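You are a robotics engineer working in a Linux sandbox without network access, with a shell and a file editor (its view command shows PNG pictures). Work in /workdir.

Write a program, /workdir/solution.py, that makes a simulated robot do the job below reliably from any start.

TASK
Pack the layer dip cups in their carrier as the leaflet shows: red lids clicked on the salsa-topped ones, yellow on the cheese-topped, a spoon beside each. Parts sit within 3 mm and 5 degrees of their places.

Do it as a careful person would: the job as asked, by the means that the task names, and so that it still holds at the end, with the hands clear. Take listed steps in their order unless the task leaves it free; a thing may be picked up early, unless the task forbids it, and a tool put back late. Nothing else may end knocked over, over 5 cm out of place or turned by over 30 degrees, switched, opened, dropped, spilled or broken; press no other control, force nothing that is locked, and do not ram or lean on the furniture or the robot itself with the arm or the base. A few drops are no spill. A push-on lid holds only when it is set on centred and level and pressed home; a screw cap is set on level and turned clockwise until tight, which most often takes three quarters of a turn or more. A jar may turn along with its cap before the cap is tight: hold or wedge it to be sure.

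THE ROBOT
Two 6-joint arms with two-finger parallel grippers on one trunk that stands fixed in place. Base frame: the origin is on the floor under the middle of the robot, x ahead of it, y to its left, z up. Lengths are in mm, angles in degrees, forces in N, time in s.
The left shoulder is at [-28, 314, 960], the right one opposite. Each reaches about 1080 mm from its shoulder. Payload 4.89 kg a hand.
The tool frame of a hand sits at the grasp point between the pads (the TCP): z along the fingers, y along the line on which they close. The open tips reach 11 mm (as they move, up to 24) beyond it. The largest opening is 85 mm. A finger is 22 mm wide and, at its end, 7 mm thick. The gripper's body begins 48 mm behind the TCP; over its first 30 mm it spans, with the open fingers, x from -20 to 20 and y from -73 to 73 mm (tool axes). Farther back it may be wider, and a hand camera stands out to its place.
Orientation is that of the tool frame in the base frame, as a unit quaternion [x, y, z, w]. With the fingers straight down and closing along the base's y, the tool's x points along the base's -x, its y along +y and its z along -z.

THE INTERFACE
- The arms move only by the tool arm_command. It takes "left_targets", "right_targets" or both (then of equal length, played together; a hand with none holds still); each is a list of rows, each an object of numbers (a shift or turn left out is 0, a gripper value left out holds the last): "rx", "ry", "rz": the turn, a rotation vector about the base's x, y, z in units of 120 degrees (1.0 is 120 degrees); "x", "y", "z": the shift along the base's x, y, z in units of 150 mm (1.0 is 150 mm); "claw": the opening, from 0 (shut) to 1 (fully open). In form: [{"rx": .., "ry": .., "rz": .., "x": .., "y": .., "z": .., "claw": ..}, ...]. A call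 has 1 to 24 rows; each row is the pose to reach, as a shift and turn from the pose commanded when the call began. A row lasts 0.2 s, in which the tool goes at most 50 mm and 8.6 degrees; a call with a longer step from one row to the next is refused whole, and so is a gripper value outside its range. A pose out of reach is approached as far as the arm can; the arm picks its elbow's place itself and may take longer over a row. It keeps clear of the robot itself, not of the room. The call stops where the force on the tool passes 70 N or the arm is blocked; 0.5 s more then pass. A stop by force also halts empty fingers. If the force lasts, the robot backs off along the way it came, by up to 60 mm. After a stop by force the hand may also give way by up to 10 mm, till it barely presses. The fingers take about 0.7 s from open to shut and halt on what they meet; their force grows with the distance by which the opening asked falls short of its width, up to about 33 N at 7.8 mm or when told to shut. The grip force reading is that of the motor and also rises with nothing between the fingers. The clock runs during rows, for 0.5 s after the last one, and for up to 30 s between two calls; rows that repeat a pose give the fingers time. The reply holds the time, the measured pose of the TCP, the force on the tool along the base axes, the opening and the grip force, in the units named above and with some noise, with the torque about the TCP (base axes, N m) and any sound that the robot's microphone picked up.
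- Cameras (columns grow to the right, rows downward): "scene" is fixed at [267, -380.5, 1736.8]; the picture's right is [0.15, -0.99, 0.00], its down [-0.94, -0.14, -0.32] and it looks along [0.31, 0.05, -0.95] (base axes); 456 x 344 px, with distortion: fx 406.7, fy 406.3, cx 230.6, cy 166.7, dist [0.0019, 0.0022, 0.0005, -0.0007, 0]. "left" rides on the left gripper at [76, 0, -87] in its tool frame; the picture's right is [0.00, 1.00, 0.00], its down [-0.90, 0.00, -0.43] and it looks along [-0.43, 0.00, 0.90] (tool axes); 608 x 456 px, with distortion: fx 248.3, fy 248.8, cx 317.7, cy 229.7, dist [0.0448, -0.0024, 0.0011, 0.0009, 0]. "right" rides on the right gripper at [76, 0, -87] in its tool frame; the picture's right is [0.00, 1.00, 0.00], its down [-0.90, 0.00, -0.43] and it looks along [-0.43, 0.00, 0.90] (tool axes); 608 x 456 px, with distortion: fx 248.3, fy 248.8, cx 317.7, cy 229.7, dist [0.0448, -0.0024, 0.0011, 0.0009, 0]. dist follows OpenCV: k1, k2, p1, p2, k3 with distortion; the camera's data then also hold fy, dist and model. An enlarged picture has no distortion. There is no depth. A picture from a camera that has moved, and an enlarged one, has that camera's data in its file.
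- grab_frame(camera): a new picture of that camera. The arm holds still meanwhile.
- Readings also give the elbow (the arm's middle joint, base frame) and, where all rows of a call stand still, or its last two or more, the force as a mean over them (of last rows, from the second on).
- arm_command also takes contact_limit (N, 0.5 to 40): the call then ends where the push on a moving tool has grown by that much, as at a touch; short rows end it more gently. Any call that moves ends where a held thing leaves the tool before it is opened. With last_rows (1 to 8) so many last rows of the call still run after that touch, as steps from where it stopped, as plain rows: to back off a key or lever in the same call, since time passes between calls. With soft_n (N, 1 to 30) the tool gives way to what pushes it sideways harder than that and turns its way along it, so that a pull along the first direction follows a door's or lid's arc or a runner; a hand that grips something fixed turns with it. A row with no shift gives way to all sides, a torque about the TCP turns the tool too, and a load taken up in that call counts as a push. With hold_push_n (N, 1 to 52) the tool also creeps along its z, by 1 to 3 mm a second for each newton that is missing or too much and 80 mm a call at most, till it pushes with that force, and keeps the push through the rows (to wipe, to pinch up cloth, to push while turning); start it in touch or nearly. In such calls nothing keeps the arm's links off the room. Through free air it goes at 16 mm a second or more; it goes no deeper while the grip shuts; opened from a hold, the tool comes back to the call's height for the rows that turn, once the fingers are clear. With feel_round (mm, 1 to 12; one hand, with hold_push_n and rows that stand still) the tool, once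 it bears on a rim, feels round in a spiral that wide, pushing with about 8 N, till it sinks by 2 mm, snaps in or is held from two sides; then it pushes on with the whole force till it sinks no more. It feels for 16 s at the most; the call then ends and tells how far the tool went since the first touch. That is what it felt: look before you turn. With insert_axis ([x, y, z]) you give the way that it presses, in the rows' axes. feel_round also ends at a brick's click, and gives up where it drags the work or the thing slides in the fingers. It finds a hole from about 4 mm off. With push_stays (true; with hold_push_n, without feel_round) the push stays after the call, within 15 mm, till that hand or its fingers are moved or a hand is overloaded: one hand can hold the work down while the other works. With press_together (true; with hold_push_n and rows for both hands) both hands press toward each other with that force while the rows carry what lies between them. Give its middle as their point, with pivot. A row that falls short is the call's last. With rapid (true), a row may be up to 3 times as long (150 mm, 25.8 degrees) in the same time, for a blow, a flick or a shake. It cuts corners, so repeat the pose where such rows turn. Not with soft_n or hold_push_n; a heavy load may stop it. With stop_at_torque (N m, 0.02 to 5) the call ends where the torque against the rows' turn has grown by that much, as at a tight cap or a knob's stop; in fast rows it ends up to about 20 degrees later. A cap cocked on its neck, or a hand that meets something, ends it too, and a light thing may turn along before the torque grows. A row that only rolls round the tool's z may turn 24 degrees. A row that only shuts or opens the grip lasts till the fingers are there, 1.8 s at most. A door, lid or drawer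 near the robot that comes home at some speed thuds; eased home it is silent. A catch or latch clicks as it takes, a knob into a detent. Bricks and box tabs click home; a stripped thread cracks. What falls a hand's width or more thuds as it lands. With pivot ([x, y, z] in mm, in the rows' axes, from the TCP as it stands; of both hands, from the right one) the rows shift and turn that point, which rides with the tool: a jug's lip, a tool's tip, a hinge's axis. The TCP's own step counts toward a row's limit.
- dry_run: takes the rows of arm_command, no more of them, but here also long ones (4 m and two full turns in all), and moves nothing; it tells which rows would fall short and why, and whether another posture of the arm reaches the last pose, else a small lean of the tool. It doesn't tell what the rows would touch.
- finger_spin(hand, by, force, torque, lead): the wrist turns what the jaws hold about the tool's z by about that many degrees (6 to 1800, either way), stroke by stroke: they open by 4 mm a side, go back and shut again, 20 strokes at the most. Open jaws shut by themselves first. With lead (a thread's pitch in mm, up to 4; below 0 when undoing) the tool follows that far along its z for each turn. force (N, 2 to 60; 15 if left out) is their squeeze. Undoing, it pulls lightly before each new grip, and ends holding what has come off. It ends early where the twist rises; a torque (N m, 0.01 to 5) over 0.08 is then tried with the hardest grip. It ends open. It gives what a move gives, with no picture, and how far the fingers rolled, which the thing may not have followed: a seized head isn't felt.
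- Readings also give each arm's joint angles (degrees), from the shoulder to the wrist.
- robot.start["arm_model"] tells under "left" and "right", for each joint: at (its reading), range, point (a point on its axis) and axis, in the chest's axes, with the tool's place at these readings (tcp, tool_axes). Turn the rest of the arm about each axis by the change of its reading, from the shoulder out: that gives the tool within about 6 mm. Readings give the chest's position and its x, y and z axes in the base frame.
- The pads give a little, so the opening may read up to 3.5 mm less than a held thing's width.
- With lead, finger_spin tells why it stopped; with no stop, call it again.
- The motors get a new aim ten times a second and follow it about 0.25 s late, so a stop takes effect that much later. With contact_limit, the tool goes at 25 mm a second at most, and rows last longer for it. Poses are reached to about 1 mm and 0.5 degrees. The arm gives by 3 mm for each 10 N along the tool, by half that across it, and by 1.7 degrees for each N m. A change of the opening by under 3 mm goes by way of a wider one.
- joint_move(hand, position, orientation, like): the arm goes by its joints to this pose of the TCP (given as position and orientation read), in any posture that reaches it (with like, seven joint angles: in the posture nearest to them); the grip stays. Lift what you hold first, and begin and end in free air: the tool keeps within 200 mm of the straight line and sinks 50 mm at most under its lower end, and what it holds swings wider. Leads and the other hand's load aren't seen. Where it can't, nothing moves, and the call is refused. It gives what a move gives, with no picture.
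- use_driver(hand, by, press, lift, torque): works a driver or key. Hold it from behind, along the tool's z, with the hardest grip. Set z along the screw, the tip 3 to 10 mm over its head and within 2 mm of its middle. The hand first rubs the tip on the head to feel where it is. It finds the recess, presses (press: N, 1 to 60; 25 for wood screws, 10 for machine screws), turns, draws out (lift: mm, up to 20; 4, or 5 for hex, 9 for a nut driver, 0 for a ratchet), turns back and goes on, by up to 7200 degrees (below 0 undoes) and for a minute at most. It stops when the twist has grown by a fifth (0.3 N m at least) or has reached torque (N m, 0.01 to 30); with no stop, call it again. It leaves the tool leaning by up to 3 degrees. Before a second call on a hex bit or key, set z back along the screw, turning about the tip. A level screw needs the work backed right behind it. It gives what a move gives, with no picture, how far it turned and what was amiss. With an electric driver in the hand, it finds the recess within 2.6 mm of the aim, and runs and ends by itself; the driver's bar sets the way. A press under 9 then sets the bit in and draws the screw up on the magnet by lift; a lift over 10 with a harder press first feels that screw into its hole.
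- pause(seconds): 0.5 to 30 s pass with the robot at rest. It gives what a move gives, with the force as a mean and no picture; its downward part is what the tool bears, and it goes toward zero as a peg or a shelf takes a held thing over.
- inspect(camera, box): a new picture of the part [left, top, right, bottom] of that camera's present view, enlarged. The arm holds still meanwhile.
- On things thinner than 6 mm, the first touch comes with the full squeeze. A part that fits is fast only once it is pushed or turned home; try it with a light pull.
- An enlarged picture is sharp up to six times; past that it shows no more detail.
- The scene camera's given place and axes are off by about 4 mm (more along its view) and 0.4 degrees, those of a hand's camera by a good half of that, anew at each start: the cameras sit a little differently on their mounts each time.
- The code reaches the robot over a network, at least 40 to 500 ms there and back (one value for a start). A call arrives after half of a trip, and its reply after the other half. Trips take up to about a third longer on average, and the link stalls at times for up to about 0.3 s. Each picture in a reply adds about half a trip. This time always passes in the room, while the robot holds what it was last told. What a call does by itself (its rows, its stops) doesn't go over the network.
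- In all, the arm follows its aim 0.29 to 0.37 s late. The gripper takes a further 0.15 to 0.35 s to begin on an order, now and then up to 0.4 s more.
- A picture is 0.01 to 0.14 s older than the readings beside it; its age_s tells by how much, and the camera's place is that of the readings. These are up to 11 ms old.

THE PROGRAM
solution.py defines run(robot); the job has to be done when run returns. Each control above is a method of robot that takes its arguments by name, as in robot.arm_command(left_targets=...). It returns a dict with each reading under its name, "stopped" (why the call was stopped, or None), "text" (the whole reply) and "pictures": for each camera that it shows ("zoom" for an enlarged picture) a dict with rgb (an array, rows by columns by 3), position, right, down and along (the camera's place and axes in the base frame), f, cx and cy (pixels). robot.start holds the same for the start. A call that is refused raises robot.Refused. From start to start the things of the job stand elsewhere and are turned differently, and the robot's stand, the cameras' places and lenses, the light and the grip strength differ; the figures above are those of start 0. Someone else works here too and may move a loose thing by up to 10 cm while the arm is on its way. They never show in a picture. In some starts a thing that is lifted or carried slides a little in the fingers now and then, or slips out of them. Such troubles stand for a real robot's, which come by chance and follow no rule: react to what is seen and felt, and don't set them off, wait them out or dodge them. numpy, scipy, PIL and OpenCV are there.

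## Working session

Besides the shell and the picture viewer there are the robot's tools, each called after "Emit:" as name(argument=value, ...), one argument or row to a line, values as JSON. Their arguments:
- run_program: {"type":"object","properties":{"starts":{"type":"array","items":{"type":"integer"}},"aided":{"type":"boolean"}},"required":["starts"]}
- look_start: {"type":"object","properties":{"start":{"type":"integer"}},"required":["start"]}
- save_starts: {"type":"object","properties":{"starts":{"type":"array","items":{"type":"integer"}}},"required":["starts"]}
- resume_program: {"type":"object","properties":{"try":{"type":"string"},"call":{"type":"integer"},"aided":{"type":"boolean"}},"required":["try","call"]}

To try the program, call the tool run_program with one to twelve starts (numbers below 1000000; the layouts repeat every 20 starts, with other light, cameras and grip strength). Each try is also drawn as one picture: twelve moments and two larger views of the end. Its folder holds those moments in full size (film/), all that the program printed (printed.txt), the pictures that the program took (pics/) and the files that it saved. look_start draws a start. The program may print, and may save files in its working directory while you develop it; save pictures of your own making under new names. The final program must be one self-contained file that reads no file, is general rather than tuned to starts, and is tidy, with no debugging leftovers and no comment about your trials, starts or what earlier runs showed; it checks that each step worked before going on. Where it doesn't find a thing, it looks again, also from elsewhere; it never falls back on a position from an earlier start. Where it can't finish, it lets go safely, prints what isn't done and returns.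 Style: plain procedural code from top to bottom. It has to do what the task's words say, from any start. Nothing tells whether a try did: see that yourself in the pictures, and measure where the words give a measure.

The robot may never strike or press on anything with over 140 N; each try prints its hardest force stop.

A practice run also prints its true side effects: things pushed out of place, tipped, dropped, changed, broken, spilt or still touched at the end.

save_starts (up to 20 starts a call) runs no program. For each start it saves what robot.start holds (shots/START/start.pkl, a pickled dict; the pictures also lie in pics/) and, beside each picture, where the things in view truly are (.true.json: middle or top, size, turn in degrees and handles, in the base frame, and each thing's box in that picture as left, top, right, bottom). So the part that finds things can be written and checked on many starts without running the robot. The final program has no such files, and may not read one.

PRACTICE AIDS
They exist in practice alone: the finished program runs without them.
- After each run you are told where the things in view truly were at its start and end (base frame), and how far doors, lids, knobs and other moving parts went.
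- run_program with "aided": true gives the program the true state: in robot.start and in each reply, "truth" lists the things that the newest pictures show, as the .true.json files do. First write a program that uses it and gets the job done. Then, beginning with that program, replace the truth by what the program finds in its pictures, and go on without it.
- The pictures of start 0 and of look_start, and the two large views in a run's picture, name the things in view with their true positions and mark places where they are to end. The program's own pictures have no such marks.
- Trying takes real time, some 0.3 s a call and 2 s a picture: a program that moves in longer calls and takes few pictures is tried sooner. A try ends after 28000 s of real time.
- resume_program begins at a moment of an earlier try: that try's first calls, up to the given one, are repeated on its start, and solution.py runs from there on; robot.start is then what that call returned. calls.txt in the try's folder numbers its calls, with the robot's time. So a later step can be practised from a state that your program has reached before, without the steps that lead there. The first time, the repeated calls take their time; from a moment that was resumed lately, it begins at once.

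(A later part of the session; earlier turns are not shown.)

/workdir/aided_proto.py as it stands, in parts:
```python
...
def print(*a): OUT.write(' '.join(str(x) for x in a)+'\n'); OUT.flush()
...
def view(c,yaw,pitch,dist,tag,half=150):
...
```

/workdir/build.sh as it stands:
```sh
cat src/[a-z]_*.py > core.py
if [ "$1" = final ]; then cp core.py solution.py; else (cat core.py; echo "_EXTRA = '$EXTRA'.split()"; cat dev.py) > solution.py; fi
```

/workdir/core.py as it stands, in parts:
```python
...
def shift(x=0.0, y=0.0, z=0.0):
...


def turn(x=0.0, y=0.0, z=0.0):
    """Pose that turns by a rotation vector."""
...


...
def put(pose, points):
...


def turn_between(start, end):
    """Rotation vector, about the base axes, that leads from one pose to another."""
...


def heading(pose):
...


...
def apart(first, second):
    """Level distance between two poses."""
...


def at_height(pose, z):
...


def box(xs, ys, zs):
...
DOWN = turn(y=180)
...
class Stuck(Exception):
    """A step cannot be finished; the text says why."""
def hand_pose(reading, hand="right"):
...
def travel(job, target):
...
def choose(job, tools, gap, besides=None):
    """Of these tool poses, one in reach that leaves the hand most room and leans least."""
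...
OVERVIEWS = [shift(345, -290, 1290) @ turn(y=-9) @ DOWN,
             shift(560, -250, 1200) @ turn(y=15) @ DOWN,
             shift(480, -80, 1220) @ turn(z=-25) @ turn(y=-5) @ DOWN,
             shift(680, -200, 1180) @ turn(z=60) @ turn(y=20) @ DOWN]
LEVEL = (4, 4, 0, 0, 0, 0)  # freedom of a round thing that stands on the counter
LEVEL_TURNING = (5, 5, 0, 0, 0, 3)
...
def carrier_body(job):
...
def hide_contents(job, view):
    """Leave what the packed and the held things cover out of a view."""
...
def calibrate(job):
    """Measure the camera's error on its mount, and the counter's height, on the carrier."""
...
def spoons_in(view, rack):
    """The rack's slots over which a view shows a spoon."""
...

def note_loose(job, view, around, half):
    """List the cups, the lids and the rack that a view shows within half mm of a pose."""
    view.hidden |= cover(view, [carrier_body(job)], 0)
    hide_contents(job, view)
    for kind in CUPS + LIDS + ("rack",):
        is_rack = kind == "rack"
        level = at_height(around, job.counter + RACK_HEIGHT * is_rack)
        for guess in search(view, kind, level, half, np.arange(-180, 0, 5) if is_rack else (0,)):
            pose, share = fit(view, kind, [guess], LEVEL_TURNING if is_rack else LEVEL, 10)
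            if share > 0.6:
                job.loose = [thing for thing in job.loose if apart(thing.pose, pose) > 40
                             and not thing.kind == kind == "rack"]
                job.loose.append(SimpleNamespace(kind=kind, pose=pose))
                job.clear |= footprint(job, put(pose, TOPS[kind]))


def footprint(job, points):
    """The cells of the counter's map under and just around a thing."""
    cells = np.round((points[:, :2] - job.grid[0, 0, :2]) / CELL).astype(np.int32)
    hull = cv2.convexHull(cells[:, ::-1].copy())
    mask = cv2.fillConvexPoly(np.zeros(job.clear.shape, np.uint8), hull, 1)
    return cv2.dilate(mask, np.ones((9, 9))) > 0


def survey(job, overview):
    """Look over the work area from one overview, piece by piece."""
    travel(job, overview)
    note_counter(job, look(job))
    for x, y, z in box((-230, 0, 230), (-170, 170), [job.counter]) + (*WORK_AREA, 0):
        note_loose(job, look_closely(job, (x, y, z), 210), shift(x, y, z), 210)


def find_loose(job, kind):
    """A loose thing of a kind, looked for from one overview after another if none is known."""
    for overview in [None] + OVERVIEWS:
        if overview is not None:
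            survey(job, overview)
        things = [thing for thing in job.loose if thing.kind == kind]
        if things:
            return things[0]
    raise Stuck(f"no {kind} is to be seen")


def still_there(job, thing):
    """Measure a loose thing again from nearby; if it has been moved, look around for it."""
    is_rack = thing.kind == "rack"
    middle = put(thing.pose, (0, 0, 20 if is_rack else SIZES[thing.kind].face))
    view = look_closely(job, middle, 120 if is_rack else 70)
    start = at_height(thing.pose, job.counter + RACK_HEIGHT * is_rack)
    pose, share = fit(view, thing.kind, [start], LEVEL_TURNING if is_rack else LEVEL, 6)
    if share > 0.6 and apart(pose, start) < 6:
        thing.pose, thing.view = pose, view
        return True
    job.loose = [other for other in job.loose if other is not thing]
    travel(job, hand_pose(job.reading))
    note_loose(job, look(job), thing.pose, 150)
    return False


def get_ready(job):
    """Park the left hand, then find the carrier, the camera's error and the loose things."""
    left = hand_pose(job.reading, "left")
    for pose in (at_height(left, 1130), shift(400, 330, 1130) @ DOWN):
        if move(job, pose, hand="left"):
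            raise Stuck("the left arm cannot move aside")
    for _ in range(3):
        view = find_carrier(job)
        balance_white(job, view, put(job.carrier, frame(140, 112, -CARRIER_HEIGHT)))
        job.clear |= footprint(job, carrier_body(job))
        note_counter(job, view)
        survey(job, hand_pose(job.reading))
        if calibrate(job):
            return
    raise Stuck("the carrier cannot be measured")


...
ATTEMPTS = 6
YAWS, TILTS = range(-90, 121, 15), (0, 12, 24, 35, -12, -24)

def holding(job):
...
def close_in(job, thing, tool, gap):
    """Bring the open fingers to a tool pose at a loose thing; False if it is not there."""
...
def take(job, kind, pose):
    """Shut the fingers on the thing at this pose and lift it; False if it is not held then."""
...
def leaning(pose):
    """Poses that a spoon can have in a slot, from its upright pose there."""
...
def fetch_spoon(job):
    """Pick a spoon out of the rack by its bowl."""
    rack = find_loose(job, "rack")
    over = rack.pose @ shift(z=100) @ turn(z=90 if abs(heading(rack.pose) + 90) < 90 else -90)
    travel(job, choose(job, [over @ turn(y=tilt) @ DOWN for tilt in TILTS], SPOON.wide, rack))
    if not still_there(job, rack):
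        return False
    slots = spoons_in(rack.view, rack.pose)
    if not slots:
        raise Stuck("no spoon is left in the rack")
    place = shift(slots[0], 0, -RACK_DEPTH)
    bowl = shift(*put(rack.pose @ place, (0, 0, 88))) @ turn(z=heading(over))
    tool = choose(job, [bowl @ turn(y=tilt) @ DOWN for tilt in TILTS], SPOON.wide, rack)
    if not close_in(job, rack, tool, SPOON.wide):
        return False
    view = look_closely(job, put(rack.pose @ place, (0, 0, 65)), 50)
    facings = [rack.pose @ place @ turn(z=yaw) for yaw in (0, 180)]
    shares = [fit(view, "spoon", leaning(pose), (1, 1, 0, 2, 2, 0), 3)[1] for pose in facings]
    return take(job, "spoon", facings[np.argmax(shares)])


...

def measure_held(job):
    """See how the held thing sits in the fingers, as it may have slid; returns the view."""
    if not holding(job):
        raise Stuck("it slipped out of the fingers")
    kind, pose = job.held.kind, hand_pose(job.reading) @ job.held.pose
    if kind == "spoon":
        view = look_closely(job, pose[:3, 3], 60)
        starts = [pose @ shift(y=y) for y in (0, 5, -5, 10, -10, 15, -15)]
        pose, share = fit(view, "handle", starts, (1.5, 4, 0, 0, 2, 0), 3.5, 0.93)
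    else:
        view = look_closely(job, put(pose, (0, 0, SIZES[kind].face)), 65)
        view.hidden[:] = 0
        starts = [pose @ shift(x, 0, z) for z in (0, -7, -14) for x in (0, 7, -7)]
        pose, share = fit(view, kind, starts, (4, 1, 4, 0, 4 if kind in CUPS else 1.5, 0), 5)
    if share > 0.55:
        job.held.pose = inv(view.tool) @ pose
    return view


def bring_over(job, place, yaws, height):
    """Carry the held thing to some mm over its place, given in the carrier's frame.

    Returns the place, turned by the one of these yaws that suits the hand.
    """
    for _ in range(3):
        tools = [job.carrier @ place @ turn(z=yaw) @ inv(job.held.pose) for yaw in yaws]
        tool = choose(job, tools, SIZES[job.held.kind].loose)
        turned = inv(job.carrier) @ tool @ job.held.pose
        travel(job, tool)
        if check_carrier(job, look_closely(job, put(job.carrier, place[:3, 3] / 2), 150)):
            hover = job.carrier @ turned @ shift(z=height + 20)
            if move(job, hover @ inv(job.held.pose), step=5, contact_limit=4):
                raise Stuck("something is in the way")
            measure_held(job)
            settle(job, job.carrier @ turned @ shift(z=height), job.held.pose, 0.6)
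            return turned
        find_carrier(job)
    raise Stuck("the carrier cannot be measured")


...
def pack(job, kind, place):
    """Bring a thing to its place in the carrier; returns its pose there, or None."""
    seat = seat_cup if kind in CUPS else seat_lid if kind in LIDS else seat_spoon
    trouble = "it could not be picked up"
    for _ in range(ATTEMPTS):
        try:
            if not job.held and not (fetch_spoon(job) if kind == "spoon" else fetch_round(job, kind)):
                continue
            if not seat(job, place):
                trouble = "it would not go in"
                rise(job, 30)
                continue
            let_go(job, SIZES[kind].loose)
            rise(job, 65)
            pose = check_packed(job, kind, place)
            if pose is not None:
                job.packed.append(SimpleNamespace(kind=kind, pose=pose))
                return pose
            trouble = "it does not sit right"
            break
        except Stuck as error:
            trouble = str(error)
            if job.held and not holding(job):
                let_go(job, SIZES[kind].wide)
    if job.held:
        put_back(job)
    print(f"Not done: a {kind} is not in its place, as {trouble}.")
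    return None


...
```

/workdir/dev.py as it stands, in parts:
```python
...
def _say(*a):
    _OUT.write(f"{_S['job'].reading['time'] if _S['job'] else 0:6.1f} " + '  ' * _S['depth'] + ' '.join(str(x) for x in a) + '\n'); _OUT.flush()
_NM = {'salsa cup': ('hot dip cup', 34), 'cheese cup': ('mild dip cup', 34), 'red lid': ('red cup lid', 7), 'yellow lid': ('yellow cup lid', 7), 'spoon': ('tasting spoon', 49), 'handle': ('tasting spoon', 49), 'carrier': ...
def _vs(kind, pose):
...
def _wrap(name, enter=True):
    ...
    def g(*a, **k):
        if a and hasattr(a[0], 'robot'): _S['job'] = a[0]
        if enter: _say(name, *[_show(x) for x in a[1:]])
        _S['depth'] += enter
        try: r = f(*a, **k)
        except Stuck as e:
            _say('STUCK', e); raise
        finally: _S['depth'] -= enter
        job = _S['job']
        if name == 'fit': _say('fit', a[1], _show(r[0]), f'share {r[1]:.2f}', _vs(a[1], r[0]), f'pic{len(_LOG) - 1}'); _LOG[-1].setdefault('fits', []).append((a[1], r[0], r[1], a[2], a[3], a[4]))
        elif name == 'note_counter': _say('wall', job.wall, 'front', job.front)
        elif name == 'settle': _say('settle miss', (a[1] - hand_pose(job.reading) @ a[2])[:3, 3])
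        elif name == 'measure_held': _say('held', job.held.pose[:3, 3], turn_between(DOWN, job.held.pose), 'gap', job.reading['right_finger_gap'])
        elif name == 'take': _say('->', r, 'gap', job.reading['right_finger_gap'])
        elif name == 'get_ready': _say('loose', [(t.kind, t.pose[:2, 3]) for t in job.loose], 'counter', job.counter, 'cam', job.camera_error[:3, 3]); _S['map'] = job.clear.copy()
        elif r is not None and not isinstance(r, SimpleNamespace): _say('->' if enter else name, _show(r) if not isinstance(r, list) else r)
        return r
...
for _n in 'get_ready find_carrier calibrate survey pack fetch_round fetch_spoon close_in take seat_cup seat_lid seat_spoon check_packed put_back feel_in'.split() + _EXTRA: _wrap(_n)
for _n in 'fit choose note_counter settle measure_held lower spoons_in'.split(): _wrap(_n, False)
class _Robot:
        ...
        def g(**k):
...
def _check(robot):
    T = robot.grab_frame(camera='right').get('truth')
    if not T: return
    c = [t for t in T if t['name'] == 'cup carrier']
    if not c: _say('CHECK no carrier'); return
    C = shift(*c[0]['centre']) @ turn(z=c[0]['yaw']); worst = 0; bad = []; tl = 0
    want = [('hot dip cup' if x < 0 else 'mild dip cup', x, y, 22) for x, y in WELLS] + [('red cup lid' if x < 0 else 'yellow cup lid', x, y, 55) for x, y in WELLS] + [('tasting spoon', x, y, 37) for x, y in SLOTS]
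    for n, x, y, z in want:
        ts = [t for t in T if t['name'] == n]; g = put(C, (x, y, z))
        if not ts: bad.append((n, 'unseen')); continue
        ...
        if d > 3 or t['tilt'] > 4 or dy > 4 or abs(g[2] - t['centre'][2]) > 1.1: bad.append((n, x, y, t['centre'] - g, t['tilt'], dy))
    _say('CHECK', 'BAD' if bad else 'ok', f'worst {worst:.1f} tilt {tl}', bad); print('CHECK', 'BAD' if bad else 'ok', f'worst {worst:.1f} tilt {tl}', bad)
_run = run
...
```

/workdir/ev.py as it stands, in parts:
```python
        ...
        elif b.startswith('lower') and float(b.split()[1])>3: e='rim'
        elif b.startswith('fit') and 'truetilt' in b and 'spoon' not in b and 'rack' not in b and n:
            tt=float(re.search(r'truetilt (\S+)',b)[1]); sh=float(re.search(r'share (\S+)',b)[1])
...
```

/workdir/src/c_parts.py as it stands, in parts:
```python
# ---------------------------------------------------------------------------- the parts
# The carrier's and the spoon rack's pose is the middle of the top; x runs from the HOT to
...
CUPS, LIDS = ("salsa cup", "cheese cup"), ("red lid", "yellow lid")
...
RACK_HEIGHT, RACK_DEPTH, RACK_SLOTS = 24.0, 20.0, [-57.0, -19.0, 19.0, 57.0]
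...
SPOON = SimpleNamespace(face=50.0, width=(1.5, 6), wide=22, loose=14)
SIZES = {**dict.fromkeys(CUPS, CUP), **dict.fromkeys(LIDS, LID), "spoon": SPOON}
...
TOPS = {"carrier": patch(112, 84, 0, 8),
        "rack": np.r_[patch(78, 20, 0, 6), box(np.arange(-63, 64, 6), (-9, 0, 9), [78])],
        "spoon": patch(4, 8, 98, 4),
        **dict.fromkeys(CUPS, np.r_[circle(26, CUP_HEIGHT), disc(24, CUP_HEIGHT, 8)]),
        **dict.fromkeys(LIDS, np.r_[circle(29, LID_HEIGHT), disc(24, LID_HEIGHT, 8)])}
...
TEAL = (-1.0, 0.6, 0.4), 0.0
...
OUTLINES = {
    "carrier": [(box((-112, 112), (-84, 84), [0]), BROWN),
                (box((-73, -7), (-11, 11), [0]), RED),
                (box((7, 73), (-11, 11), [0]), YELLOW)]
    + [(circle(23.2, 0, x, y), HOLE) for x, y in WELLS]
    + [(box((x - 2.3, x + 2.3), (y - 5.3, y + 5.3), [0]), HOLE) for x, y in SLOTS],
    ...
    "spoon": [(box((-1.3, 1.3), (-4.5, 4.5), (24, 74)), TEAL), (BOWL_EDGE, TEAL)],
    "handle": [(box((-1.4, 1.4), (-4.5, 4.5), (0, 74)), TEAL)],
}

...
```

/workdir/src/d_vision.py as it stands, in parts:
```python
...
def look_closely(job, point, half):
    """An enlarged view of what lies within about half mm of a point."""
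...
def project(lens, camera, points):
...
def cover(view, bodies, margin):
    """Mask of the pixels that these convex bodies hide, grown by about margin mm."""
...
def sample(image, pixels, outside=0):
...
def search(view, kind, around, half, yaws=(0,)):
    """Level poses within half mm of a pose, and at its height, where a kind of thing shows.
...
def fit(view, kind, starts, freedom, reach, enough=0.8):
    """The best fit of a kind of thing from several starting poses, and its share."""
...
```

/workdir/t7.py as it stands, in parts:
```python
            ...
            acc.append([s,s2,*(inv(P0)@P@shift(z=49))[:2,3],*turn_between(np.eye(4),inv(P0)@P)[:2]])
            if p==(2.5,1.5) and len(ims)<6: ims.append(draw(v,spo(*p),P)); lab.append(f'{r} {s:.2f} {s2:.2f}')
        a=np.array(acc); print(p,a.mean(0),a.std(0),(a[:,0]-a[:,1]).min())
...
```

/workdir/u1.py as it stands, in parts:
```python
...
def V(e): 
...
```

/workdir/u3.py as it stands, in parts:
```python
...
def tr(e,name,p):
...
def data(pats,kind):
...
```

View /workdir/m.png

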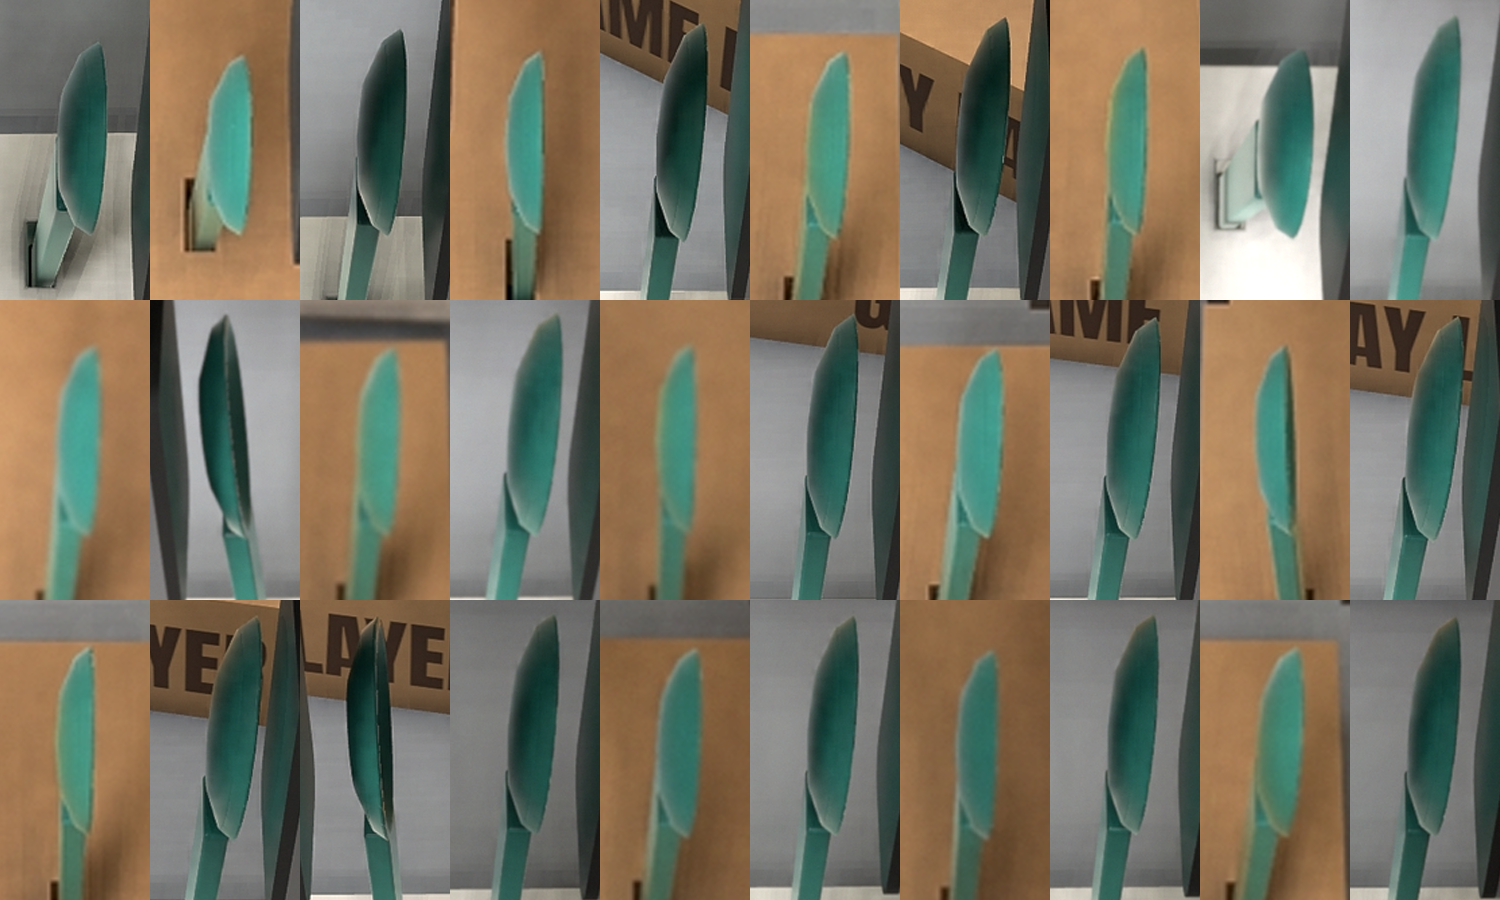

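```bash
cd /workdir && cat > u4.py <<'E'
from u3 import *
D=data(['011','012'],'rack'); S=[]
for d,i,e,f in D:
    v=V(e); r=f[0][1]
    if abs(v.tool[2,3]-950)>5 or f[0][2]<.85 or 'dist' in e['pic']: continue
    # spoon nearest to the camera's plane
    xs=spoons_in(v,r)
    if not xs: continue
    x=min(xs,key=lambda x:abs(put(inv(v.tool),put(r,(x,0,60)))[1]))
    off=put(inv(v.tool),put(r,(x,0,60)))[1]
    t=tr(e,'tasting spoon',put(r,(x,0,29)))
    p=r@shift(x,0,-20)
    if abs((heading(p)-t['yaw']+180)%360-180)>90: p=p@turn(z=180)
    S.append((d,i,off,v,p))
def test(S):
    for lo,hi in((0,6),(6,30),(30,70)):
        R=np.array([[fit(v,'spoon',leaning(p@turn(z=y)),(1,1,0,2,2,0),3,2)[1] for y in(0,180)] for d,i,off,v,p in S if lo<=abs(off)<hi])
        print(lo,hi,len(R),(100*R.mean(0)),np.sort((100*(R[:,0]-R[:,1])).round())[:12])
test(S)
D=data(['011','012'],'handle')
for d,i,e,f in D:
    v=V(e); k,p,s,starts,fr,re=f[0]
    q,s2=fit(v,'handle',starts,fr,re,.93); t=tr(e,'tasting spoon',put(p,(0,0,49)))
    if s2<.93 or norm(put(q,(0,0,49))-t['centre'])>1.4: print(d,i,f'{s:.2f} {s2:.2f}',put(p,(0,0,49))-t['centre'],put(q,(0,0,49))-t['centre'])
print(len(D))
E
python u4.py
```

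```text
0 6 32 [64.2 39. ] [10. 15. 19. 19. 20. 21. 21. 22. 23. 23. 24. 24.]
6 30 24 [65.4 42.3] [14. 14. 14. 16. 16. 18. 19. 21. 21. 22. 22. 22.]
30 70 8 [57.5 29.2] [12. 23. 26. 26. 27. 30. 38. 44.]
011_start0 64 0.00 0.00 [ 0.4 -0.  -0. ] [ 0.4 -0.  -0. ]
011_start0 65 0.00 0.00 [-0.7 -0.3  0.3] [-0.7 -0.3  0.3]
011_start0 72 0.93 0.76 [ 0.7 -0.2  0.4] [1.  0.3 0.4]
011_start0 73 0.88 0.67 [ 0.1 -0.1  0.2] [5.6 0.1 0.2]
011_start0 74 0.84 0.52 [-1.2 -0.2  1.7] [ 0.3 -0.1  1.7]
011_start0 75 0.93 0.52 [ 1.2 -0.2  0.3] [1.4 0.  0.3]
011_start0 90 1.00 0.95 [ 1.  -0.2  0.9] [ 8.6 -0.3  0.9]
011_start0 91 1.00 0.99 [ 1.  -0.2  0.8] [ 1.3 -0.1  0.8]
012_start1 70 1.00 0.93 [ 0.7 -0.7  0.1] [ 9.6 -1.   0.1]
012_start1 71 1.00 0.95 [ 0.5 -0.6  0.1] [ 6.8 -0.8  0.1]
012_start1 72 1.00 0.95 [-0.4  0.1  1.6] [ 6.7 -0.2  1.6]
012_start1 79 1.00 0.95 [-0.2 -0.4 -0.1] [ 9.1 -0.7 -0.1]
012_start1 80 1.00 0.95 [ 0.1 -0.2 -0.3] [ 6.5 -0.3 -0.3]
012_start1 87 1.00 0.95 [ 0.5 -0.4 -0.5] [10.3 -0.8 -0.5]
012_start1 88 1.00 0.95 [-0.1 -0.3  0.4] [ 6.7 -0.5  0.4]
012_start15 227 1.00 0.95 [-0.1 -0.3  0.4] [ 8.9 -0.4  0.4]
012_start15 237 1.00 1.00 [0.3 0.6 1.8] [0.6 0.7 1.8]
012_start15 238 1.00 1.00 [0.5 0.5 1.5] [0.8 0.6 1.5]
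012_start15 245 1.00 0.96 [ 0.  -0.1  0.2] [ 5.9 -0.   0.2]
012_start19 71 1.00 0.95 [0.2 0.2 1. ] [ 5.4 -1.1  1. ]
012_start19 72 1.00 0.95 [ 1.1 -0.7  0.9] [ 7.6 -2.5  0.9]
012_start19 79 1.00 0.95 [0.4 0.2 0.7] [ 5.7 -1.2  0.7]
012_start19 80 1.00 0.95 [ 1.  -0.5  0.8] [ 7.3 -2.3  0.8]
012_start19 87 1.00 0.95 [ 1.  -0.4  1.1] [ 5.9 -1.5  1.1]
012_start19 88 1.00 0.95 [ 1.  -0.2  0.5] [ 7.  -1.7  0.5]
012_start19 95 1.00 0.92 [ 0.7 -0.1  0.8] [ 9.7 -2.6  0.8]
012_start19 96 1.00 0.92 [ 1.4 -0.3  0.1] [ 7.3 -1.8  0.1]
012_start2 72 1.00 0.95 [ 0.4 -0.2 -0.6] [ 9.6 -0.2 -0.5]
012_start2 80 1.00 0.96 [ 1.  -0.9  0.1] [ 6.8 -0.8  0. ]
012_start2 81 1.00 1.00 [ 0.6 -0.9  1.4] [ 0.9 -0.8  1.4]
012_start2 88 1.00 0.99 [ 1.2 -0.4  0.2] [ 1.5 -0.3  0.2]
012_start2 89 1.00 0.96 [ 1.3 -0.1 -0.7] [ 7.2 -0.  -0.7]
012_start7 71 1.00 0.99 [1.2 0.5 0.5] [1.4 0.6 0.5]
012_start7 72 1.00 1.00 [0.9 0.6 0.4] [1.2 0.7 0.4]
012_start7 73 1.00 0.99 [ 0.7 -0.1  1.3] [0.9 0.  1.3]
012_start7 74 1.00 1.00 [0.5 0.1 1.8] [0.7 0.2 1.8]
012_start7 81 1.00 0.99 [1.3 0.4 0.3] [1.6 0.4 0.3]
012_start7 89 1.00 0.99 [1.3 0.2 0.3] [1.5 0.4 0.3]
012_start7 90 1.00 0.99 [1.3 0.6 0.7] [1.5 0.7 0.7]
012_start7 91 1.00 0.99 [0.7 1.  0.9] [0.9 1.  0.9]
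012_start7 92 1.00 0.99 [0.8 0.3 1.4] [1.  0.4 1.4]
012_start7 99 1.00 0.97 [ 1.3 -0.1  0.6] [1.5 0.  0.6]
012_start7 100 1.00 0.96 [ 1.5  0.7 -0.3] [ 1.8  0.8 -0.3]
012_start7 101 1.00 0.94 [0.8 0.5 0.8] [7.  0.3 0.8]
012_start8 64 1.00 0.93 [0.4 1.1 0.2] [0.2 9.8 0.2]
012_start8 65 1.00 0.95 [0.2 1.3 0.3] [0.1 2.  0.3]
012_start8 72 1.00 0.92 [0.  0.7 0.4] [-0.1  9.6  0.4]
012_start8 74 0.97 0.95 [-0.3  1.2  0. ] [-0.5  9.4  0. ]
012_start8 81 1.00 0.93 [-0.3  1.3 -0.2] [-0.4  9.7 -0.2]
012_start8 89 1.00 0.96 [-0.   0.4 -0.2] [-0.1  6.3 -0.2]
012_start9 72 1.00 1.00 [ 1.4 -0.8 -0.5] [ 1.7 -1.  -0.5]
012_start9 73 1.00 1.00 [ 1.5 -0.5 -0.5] [ 1.8 -0.5 -0.5]
012_start9 81 1.00 0.94 [ 1.3 -0.1 -0.4] [ 1.6 -0.3 -0.4]
012_start9 82 1.00 1.00 [ 0.6 -0.1  1.3] [ 0.9 -0.1  1.3]
73
```

```bash
cd /workdir && cat > u5.py <<'E'
from u3 import *
def find_tip(view, spoon, thr=0.06):
    """A held spoon's pose, shifted to where a view shows the end of its handle; or None."""
    side = np.sign(put(inv(spoon), view.camera[:3, 3])[1])
    across, along = np.arange(-5, 5.1, 0.2), np.arange(-15, 30, 0.2)
    points = put(spoon, box(across, side * along, [0]))
    rgb = sample(view.rgb, project(view.lens, view.camera, points).reshape(len(across), -1, 2))
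    teal = rgb @ TEAL[0] > thr * (rgb.mean(axis=2) + 0.2)
    rows = np.flatnonzero(teal.sum(axis=0) >= 7)
    if len(rows) < 15 or rows[-1] == len(along) - 1:
        return None
    x = np.mean(across[np.nonzero(teal[:, rows[-15:]])[0]])
    return spoon @ shift(x, side * (along[rows[-1]] - 4.5))
D=data(['011','012'],'handle')
for thr in (.03,.06,.12):
  R=[]
  for d,i,e,f in D:
    v=V(e); k,p,s,starts,fr,re=f[0]
    t=tr(e,'tasting spoon',put(p,(0,0,49))); c=tr(e,'cup carrier',p[:3,3])
    q=find_tip(v,starts[0],thr)
    if q is None: print(d,i,'none'); continue
    rot=starts[0][:3,:3].T
    R.append(np.r_[rot@(q[:3,3]-p[:3,3]),rot@(put(q,(0,0,49))-t['centre']),rot@(e['carrier'][:3,3]-c['centre']-(0,0,16)) if c else [0,0,0],t['tilt'],s])
    if norm(R[-1][:3])>.7: print(d,i,R[-1])
  R=np.array(R); g=(R[:,9]==0)&(R[:,10]>.9); print(thr,g.sum(),R[g].mean(0).round(2).tolist(),R[g].std(0).round(2).tolist())
E
python u5.py
```

```text
011_start0 64 [-0.6  1.1 -0.  -0.5  1.5 -0.   0.  -0.9  0.3  0.   0. ]
011_start0 65 [-0.9  2.3 -0.  -0.5  1.6  0.3  0.  -0.9  0.3  0.   0. ]
011_start0 74 [ 0.2  1.4  0.   0.3  0.2  1.7  0.2 -1.5  0.3  0.   0.8]
012_start8 73 [-0.  -8.6  0.  -0.5  0.9 -0.3  0.1  0.   0.   0.   0.9]
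0.03 43 [0.03, 0.18, -0.0, 0.08, 0.9, 0.34, -0.02, -0.22, 0.15, 0.0, 1.0] [0.06, 0.09, 0.0, 0.42, 0.5, 0.63, 0.5, 0.61, 0.28, 0.0, 0.01]
011_start0 64 [-0.6  2.9  0.  -0.6  3.3 -0.   0.  -0.9  0.3  0.   0. ]
011_start0 65 [-0.7  5.5  0.  -0.4  4.8  0.3  0.  -0.9  0.3  0.   0. ]
011_start0 74 [ 0.1  1.6  0.   0.3  0.4  1.7  0.2 -1.5  0.3  0.   0.8]
012_start8 73 [ 0.  -8.6 -0.  -0.4  0.9 -0.3  0.1  0.   0.   0.   0.9]
0.06 43 [0.03, 0.23, -0.0, 0.08, 0.95, 0.34, -0.02, -0.22, 0.15, 0.0, 1.0] [0.05, 0.09, 0.0, 0.42, 0.5, 0.63, 0.5, 0.61, 0.28, 0.0, 0.01]
011_start0 64 [ 0.4 12.9 -0.   0.4 13.3 -0.   0.  -0.9  0.3  0.   0. ]
011_start0 65 [ 0.4 12.9 -0.   0.8 12.2  0.3  0.  -0.9  0.3  0.   0. ]
011_start0 73 [ 0.2  0.8 -0.  -0.   0.8  0.2  0.2 -1.5  0.3  1.   0.9]
011_start0 74 [ 0.1  1.8  0.   0.3  0.6  1.7  0.2 -1.5  0.3  0.   0.8]
012_start8 73 [ 0.  -8.2 -0.  -0.4  1.3 -0.3  0.1  0.   0.   0.   0.9]
0.12 43 [0.03, 0.31, -0.0, 0.07, 1.03, 0.34, -0.02, -0.22, 0.15, 0.0, 1.0] [0.06, 0.1, 0.0, 0.42, 0.52, 0.63, 0.5, 0.61, 0.28, 0.0, 0.01]
```

```bash
cd /workdir && python - <<'E'
def sub(p,old,new):
    s=open(p).read(); assert s.count(old)==1,(p,old,s.count(old)); open(p,'w').write(s.replace(old,new))
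def between(p,a,b,new):
    s=open(p).read(); i=s.index(a); j=s.index(b,i); open(p,'w').write(s[:i]+new+s[j:])
c,d,e,f,g=['src/'+n+'.py' for n in ('c_parts','d_vision','e_moving','f_finding','g_steps')]
sub(c,'''    "handle": [(box((-1.4, 1.4), (-4.5, 4.5), (0, 74)), TEAL)],\n''','')
between(f,'def note_loose','def footprint','''def fit_loose(job, view, kind, guess, reach):
    """The pose of a thing on the counter near a guess, or None if a view does not show it."""
    if kind == "rack":
        guess = at_height(guess, job.counter + RACK_HEIGHT)
        starts = [guess @ shift(x) for x in (0, 15, -15, 30, -30, 45, -45)]
        pose, share = fit(view, kind, starts, LEVEL_TURNING, reach, 0.9)
        corners = project(view.lens, view.camera, put(pose, OUTLINES[kind][0][0]))
        whole = np.all((corners > 0) & (corners < view.rgb.shape[1::-1]))
        return pose if whole and share > 0.78 else None
    pose, share = fit(view, kind, [at_height(guess, job.counter)], LEVEL, reach)
    return pose if share > 0.52 else None


def note_loose(job, view, around, half):
    """List the cups, the lids and the rack that a view shows within half mm of a pose."""
    view.hidden |= cover(view, [carrier_body(job)], 0)
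    hide_contents(job, view)
    for kind in CUPS + LIDS + ("rack",):
        is_rack = kind == "rack"
        level = at_height(around, job.counter + RACK_HEIGHT * is_rack)
        for guess in search(view, kind, level, half, np.arange(-180, 0, 5) if is_rack else (0,)):
            pose = fit_loose(job, view, kind, guess, 10)
            if pose is not None:
                job.loose = [thing for thing in job.loose if apart(thing.pose, pose) > 40
                             and not thing.kind == kind == "rack"]
                job.loose.append(SimpleNamespace(kind=kind, pose=pose))
                job.clear |= footprint(job, put(pose, TOPS[kind]))


''')
sub(f,"box((-230, 0, 230), (-170, 170), [job.counter])","box((-230, 0, 230), (-200, 0, 200), [job.counter])")
sub(f,"            return things[0]\n","            return min(things, key=lambda thing: apart(thing.pose, hand_pose(job.reading)))\n")
between(f,"    start = at_height(thing.pose","        thing.pose, thing.view",'''    pose = fit_loose(job, view, thing.kind, thing.pose, 6)
    if pose is not None:
''')
sub(f,'''        survey(job, hand_pose(job.reading))
        if calibrate(job):
            return
''','''        if calibrate(job):
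            survey(job, OVERVIEWS[0])
            return
''')
between(g,"    tool = choose(job, [bowl @","# ------",'''    tool = choose(job, [bowl @ turn(y=tilt) @ DOWN for tilt in TILTS[:5]], SPOON.wide, rack)
    travel(job, tool)
    view = look_closely(job, put(rack.pose @ place, (0, 0, 70)), 55)
    facings = [place @ turn(z=yaw) for yaw in (0, 180)]
    shares = [fit(view, "spoon", leaning(rack.pose @ facing), (1, 1, 0, 2, 2, 0), 3)[1]
              for facing in facings]
    if not close_in(job, rack, tool, SPOON.wide):
        return False
    return take(job, "spoon", rack.pose @ facings[np.argmax(shares)])


''')
sub(g,"(0, 12, 24, 35, -12, -24)","(0, 12, -12, 24, -24, 35)")
between(g,"def measure_held","def bring_over",'''def find_tip(view, spoon):
    """A held spoon's pose, shifted to where a view shows its handle end; None if it does not."""
    side = np.sign(put(inv(spoon), view.camera[:3, 3])[1])
    across, along = np.arange(-5, 5.1, 0.2), np.arange(-15, 30, 0.2)
    pixels = project(view.lens, view.camera, put(spoon, box(across, side * along, [0])))
    rgb = sample(view.rgb, pixels.reshape(len(across), -1, 2))
    teal = rgb @ TEAL[0] > 0.03 * (rgb.mean(axis=2) + 0.2)
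    rows = np.flatnonzero(teal.sum(axis=0) >= 7)
    if len(rows) < 15 or rows[-1] == len(along) - 1:
        return None
    middle = np.mean(across[np.nonzero(teal[:, rows[-15:]])[0]])
    return spoon @ shift(middle, side * (along[rows[-1]] - 3.6))


def measure_held(job):
    """See how the held thing sits in the fingers, as it may have slid; returns the view."""
    if not holding(job):
        raise Stuck("it slipped out of the fingers")
    kind, pose = job.held.kind, hand_pose(job.reading) @ job.held.pose
    if kind == "spoon":
        view = look_closely(job, pose[:3, 3], 60)
        pose = find_tip(view, pose)
    else:
        view = look_closely(job, put(pose, (0, 0, SIZES[kind].face)), 65)
        view.hidden[:] = 0
        starts = [pose @ shift(x, 0, z) for z in (0, -7, -14, -21) for x in (0, -7, 7)]
        tilt = 5 if kind in CUPS else 1.5
        pose, share = fit(view, kind, starts, (5, 3, 6, tilt, tilt, 0), 6)
        pose = pose if share > 0.6 else None
    if pose is not None:
        job.held.pose = inv(view.tool) @ pose
    return view


''')
sub('dev.py',"_say('held', job.held.pose[:3, 3], turn_between(DOWN, job.held.pose), 'gap', job.reading['right_finger_gap'])","_say('held', job.held.pose[:3, 3], turn_between(DOWN, job.held.pose), 'gap', job.reading['right_finger_gap'], _vs(job.held.kind, hand_pose(job.reading) @ job.held.pose), f'pic{len(_LOG) - 1}')")
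sub('dev.py',"        elif name == 'take':","        elif name == 'holding':\n            if not r: _say('NOTE not holding, gap', job.reading['right_finger_gap'], 'at', job.reading['right_position'])\n        elif name == 'take':")
sub('dev.py',"'fit choose note_counter","'fit holding choose note_counter")
sub('dev.py',"    _say('CHECK', 'BAD'","    bad = [(t['name'], t['centre'], t['tilt']) for t in T if t['tilt'] > 10 and t['name'] in [w[0] for w in want]] + [b[:3] for b in bad]\n    _say('CHECK', 'BAD'")
sub(g,'''            trouble = str(error)
''','''            trouble = str(error)
            if "to be seen" in trouble:
                break
''')
E
sed -i "s/elif b.startswith('fit') and 'truetilt' in b and 'spoon' not in b and 'rack' not in b and n:/elif b.startswith('held') and 'truetilt' in b:\n            tt=float(re.search(r'truetilt (\\\\S+)',b)[1]); er=[float(x) for x in re.search(r'err \\\\[(.*?)\\\\]',b)[1].split()]\n            if tt>3 or max(map(abs,er))>2.5: e=f'HELD tilt{tt:.0f} {er} {b.split()[-1]}'\n        elif b.startswith('fit') and 'truetilt' in b and 'spoon' not in b and 'rack' not in b and n:/" ev.py; python ev.py 011; sh build.sh; python -c "import core"
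```

```text
011_start0 #10@501 rim
```

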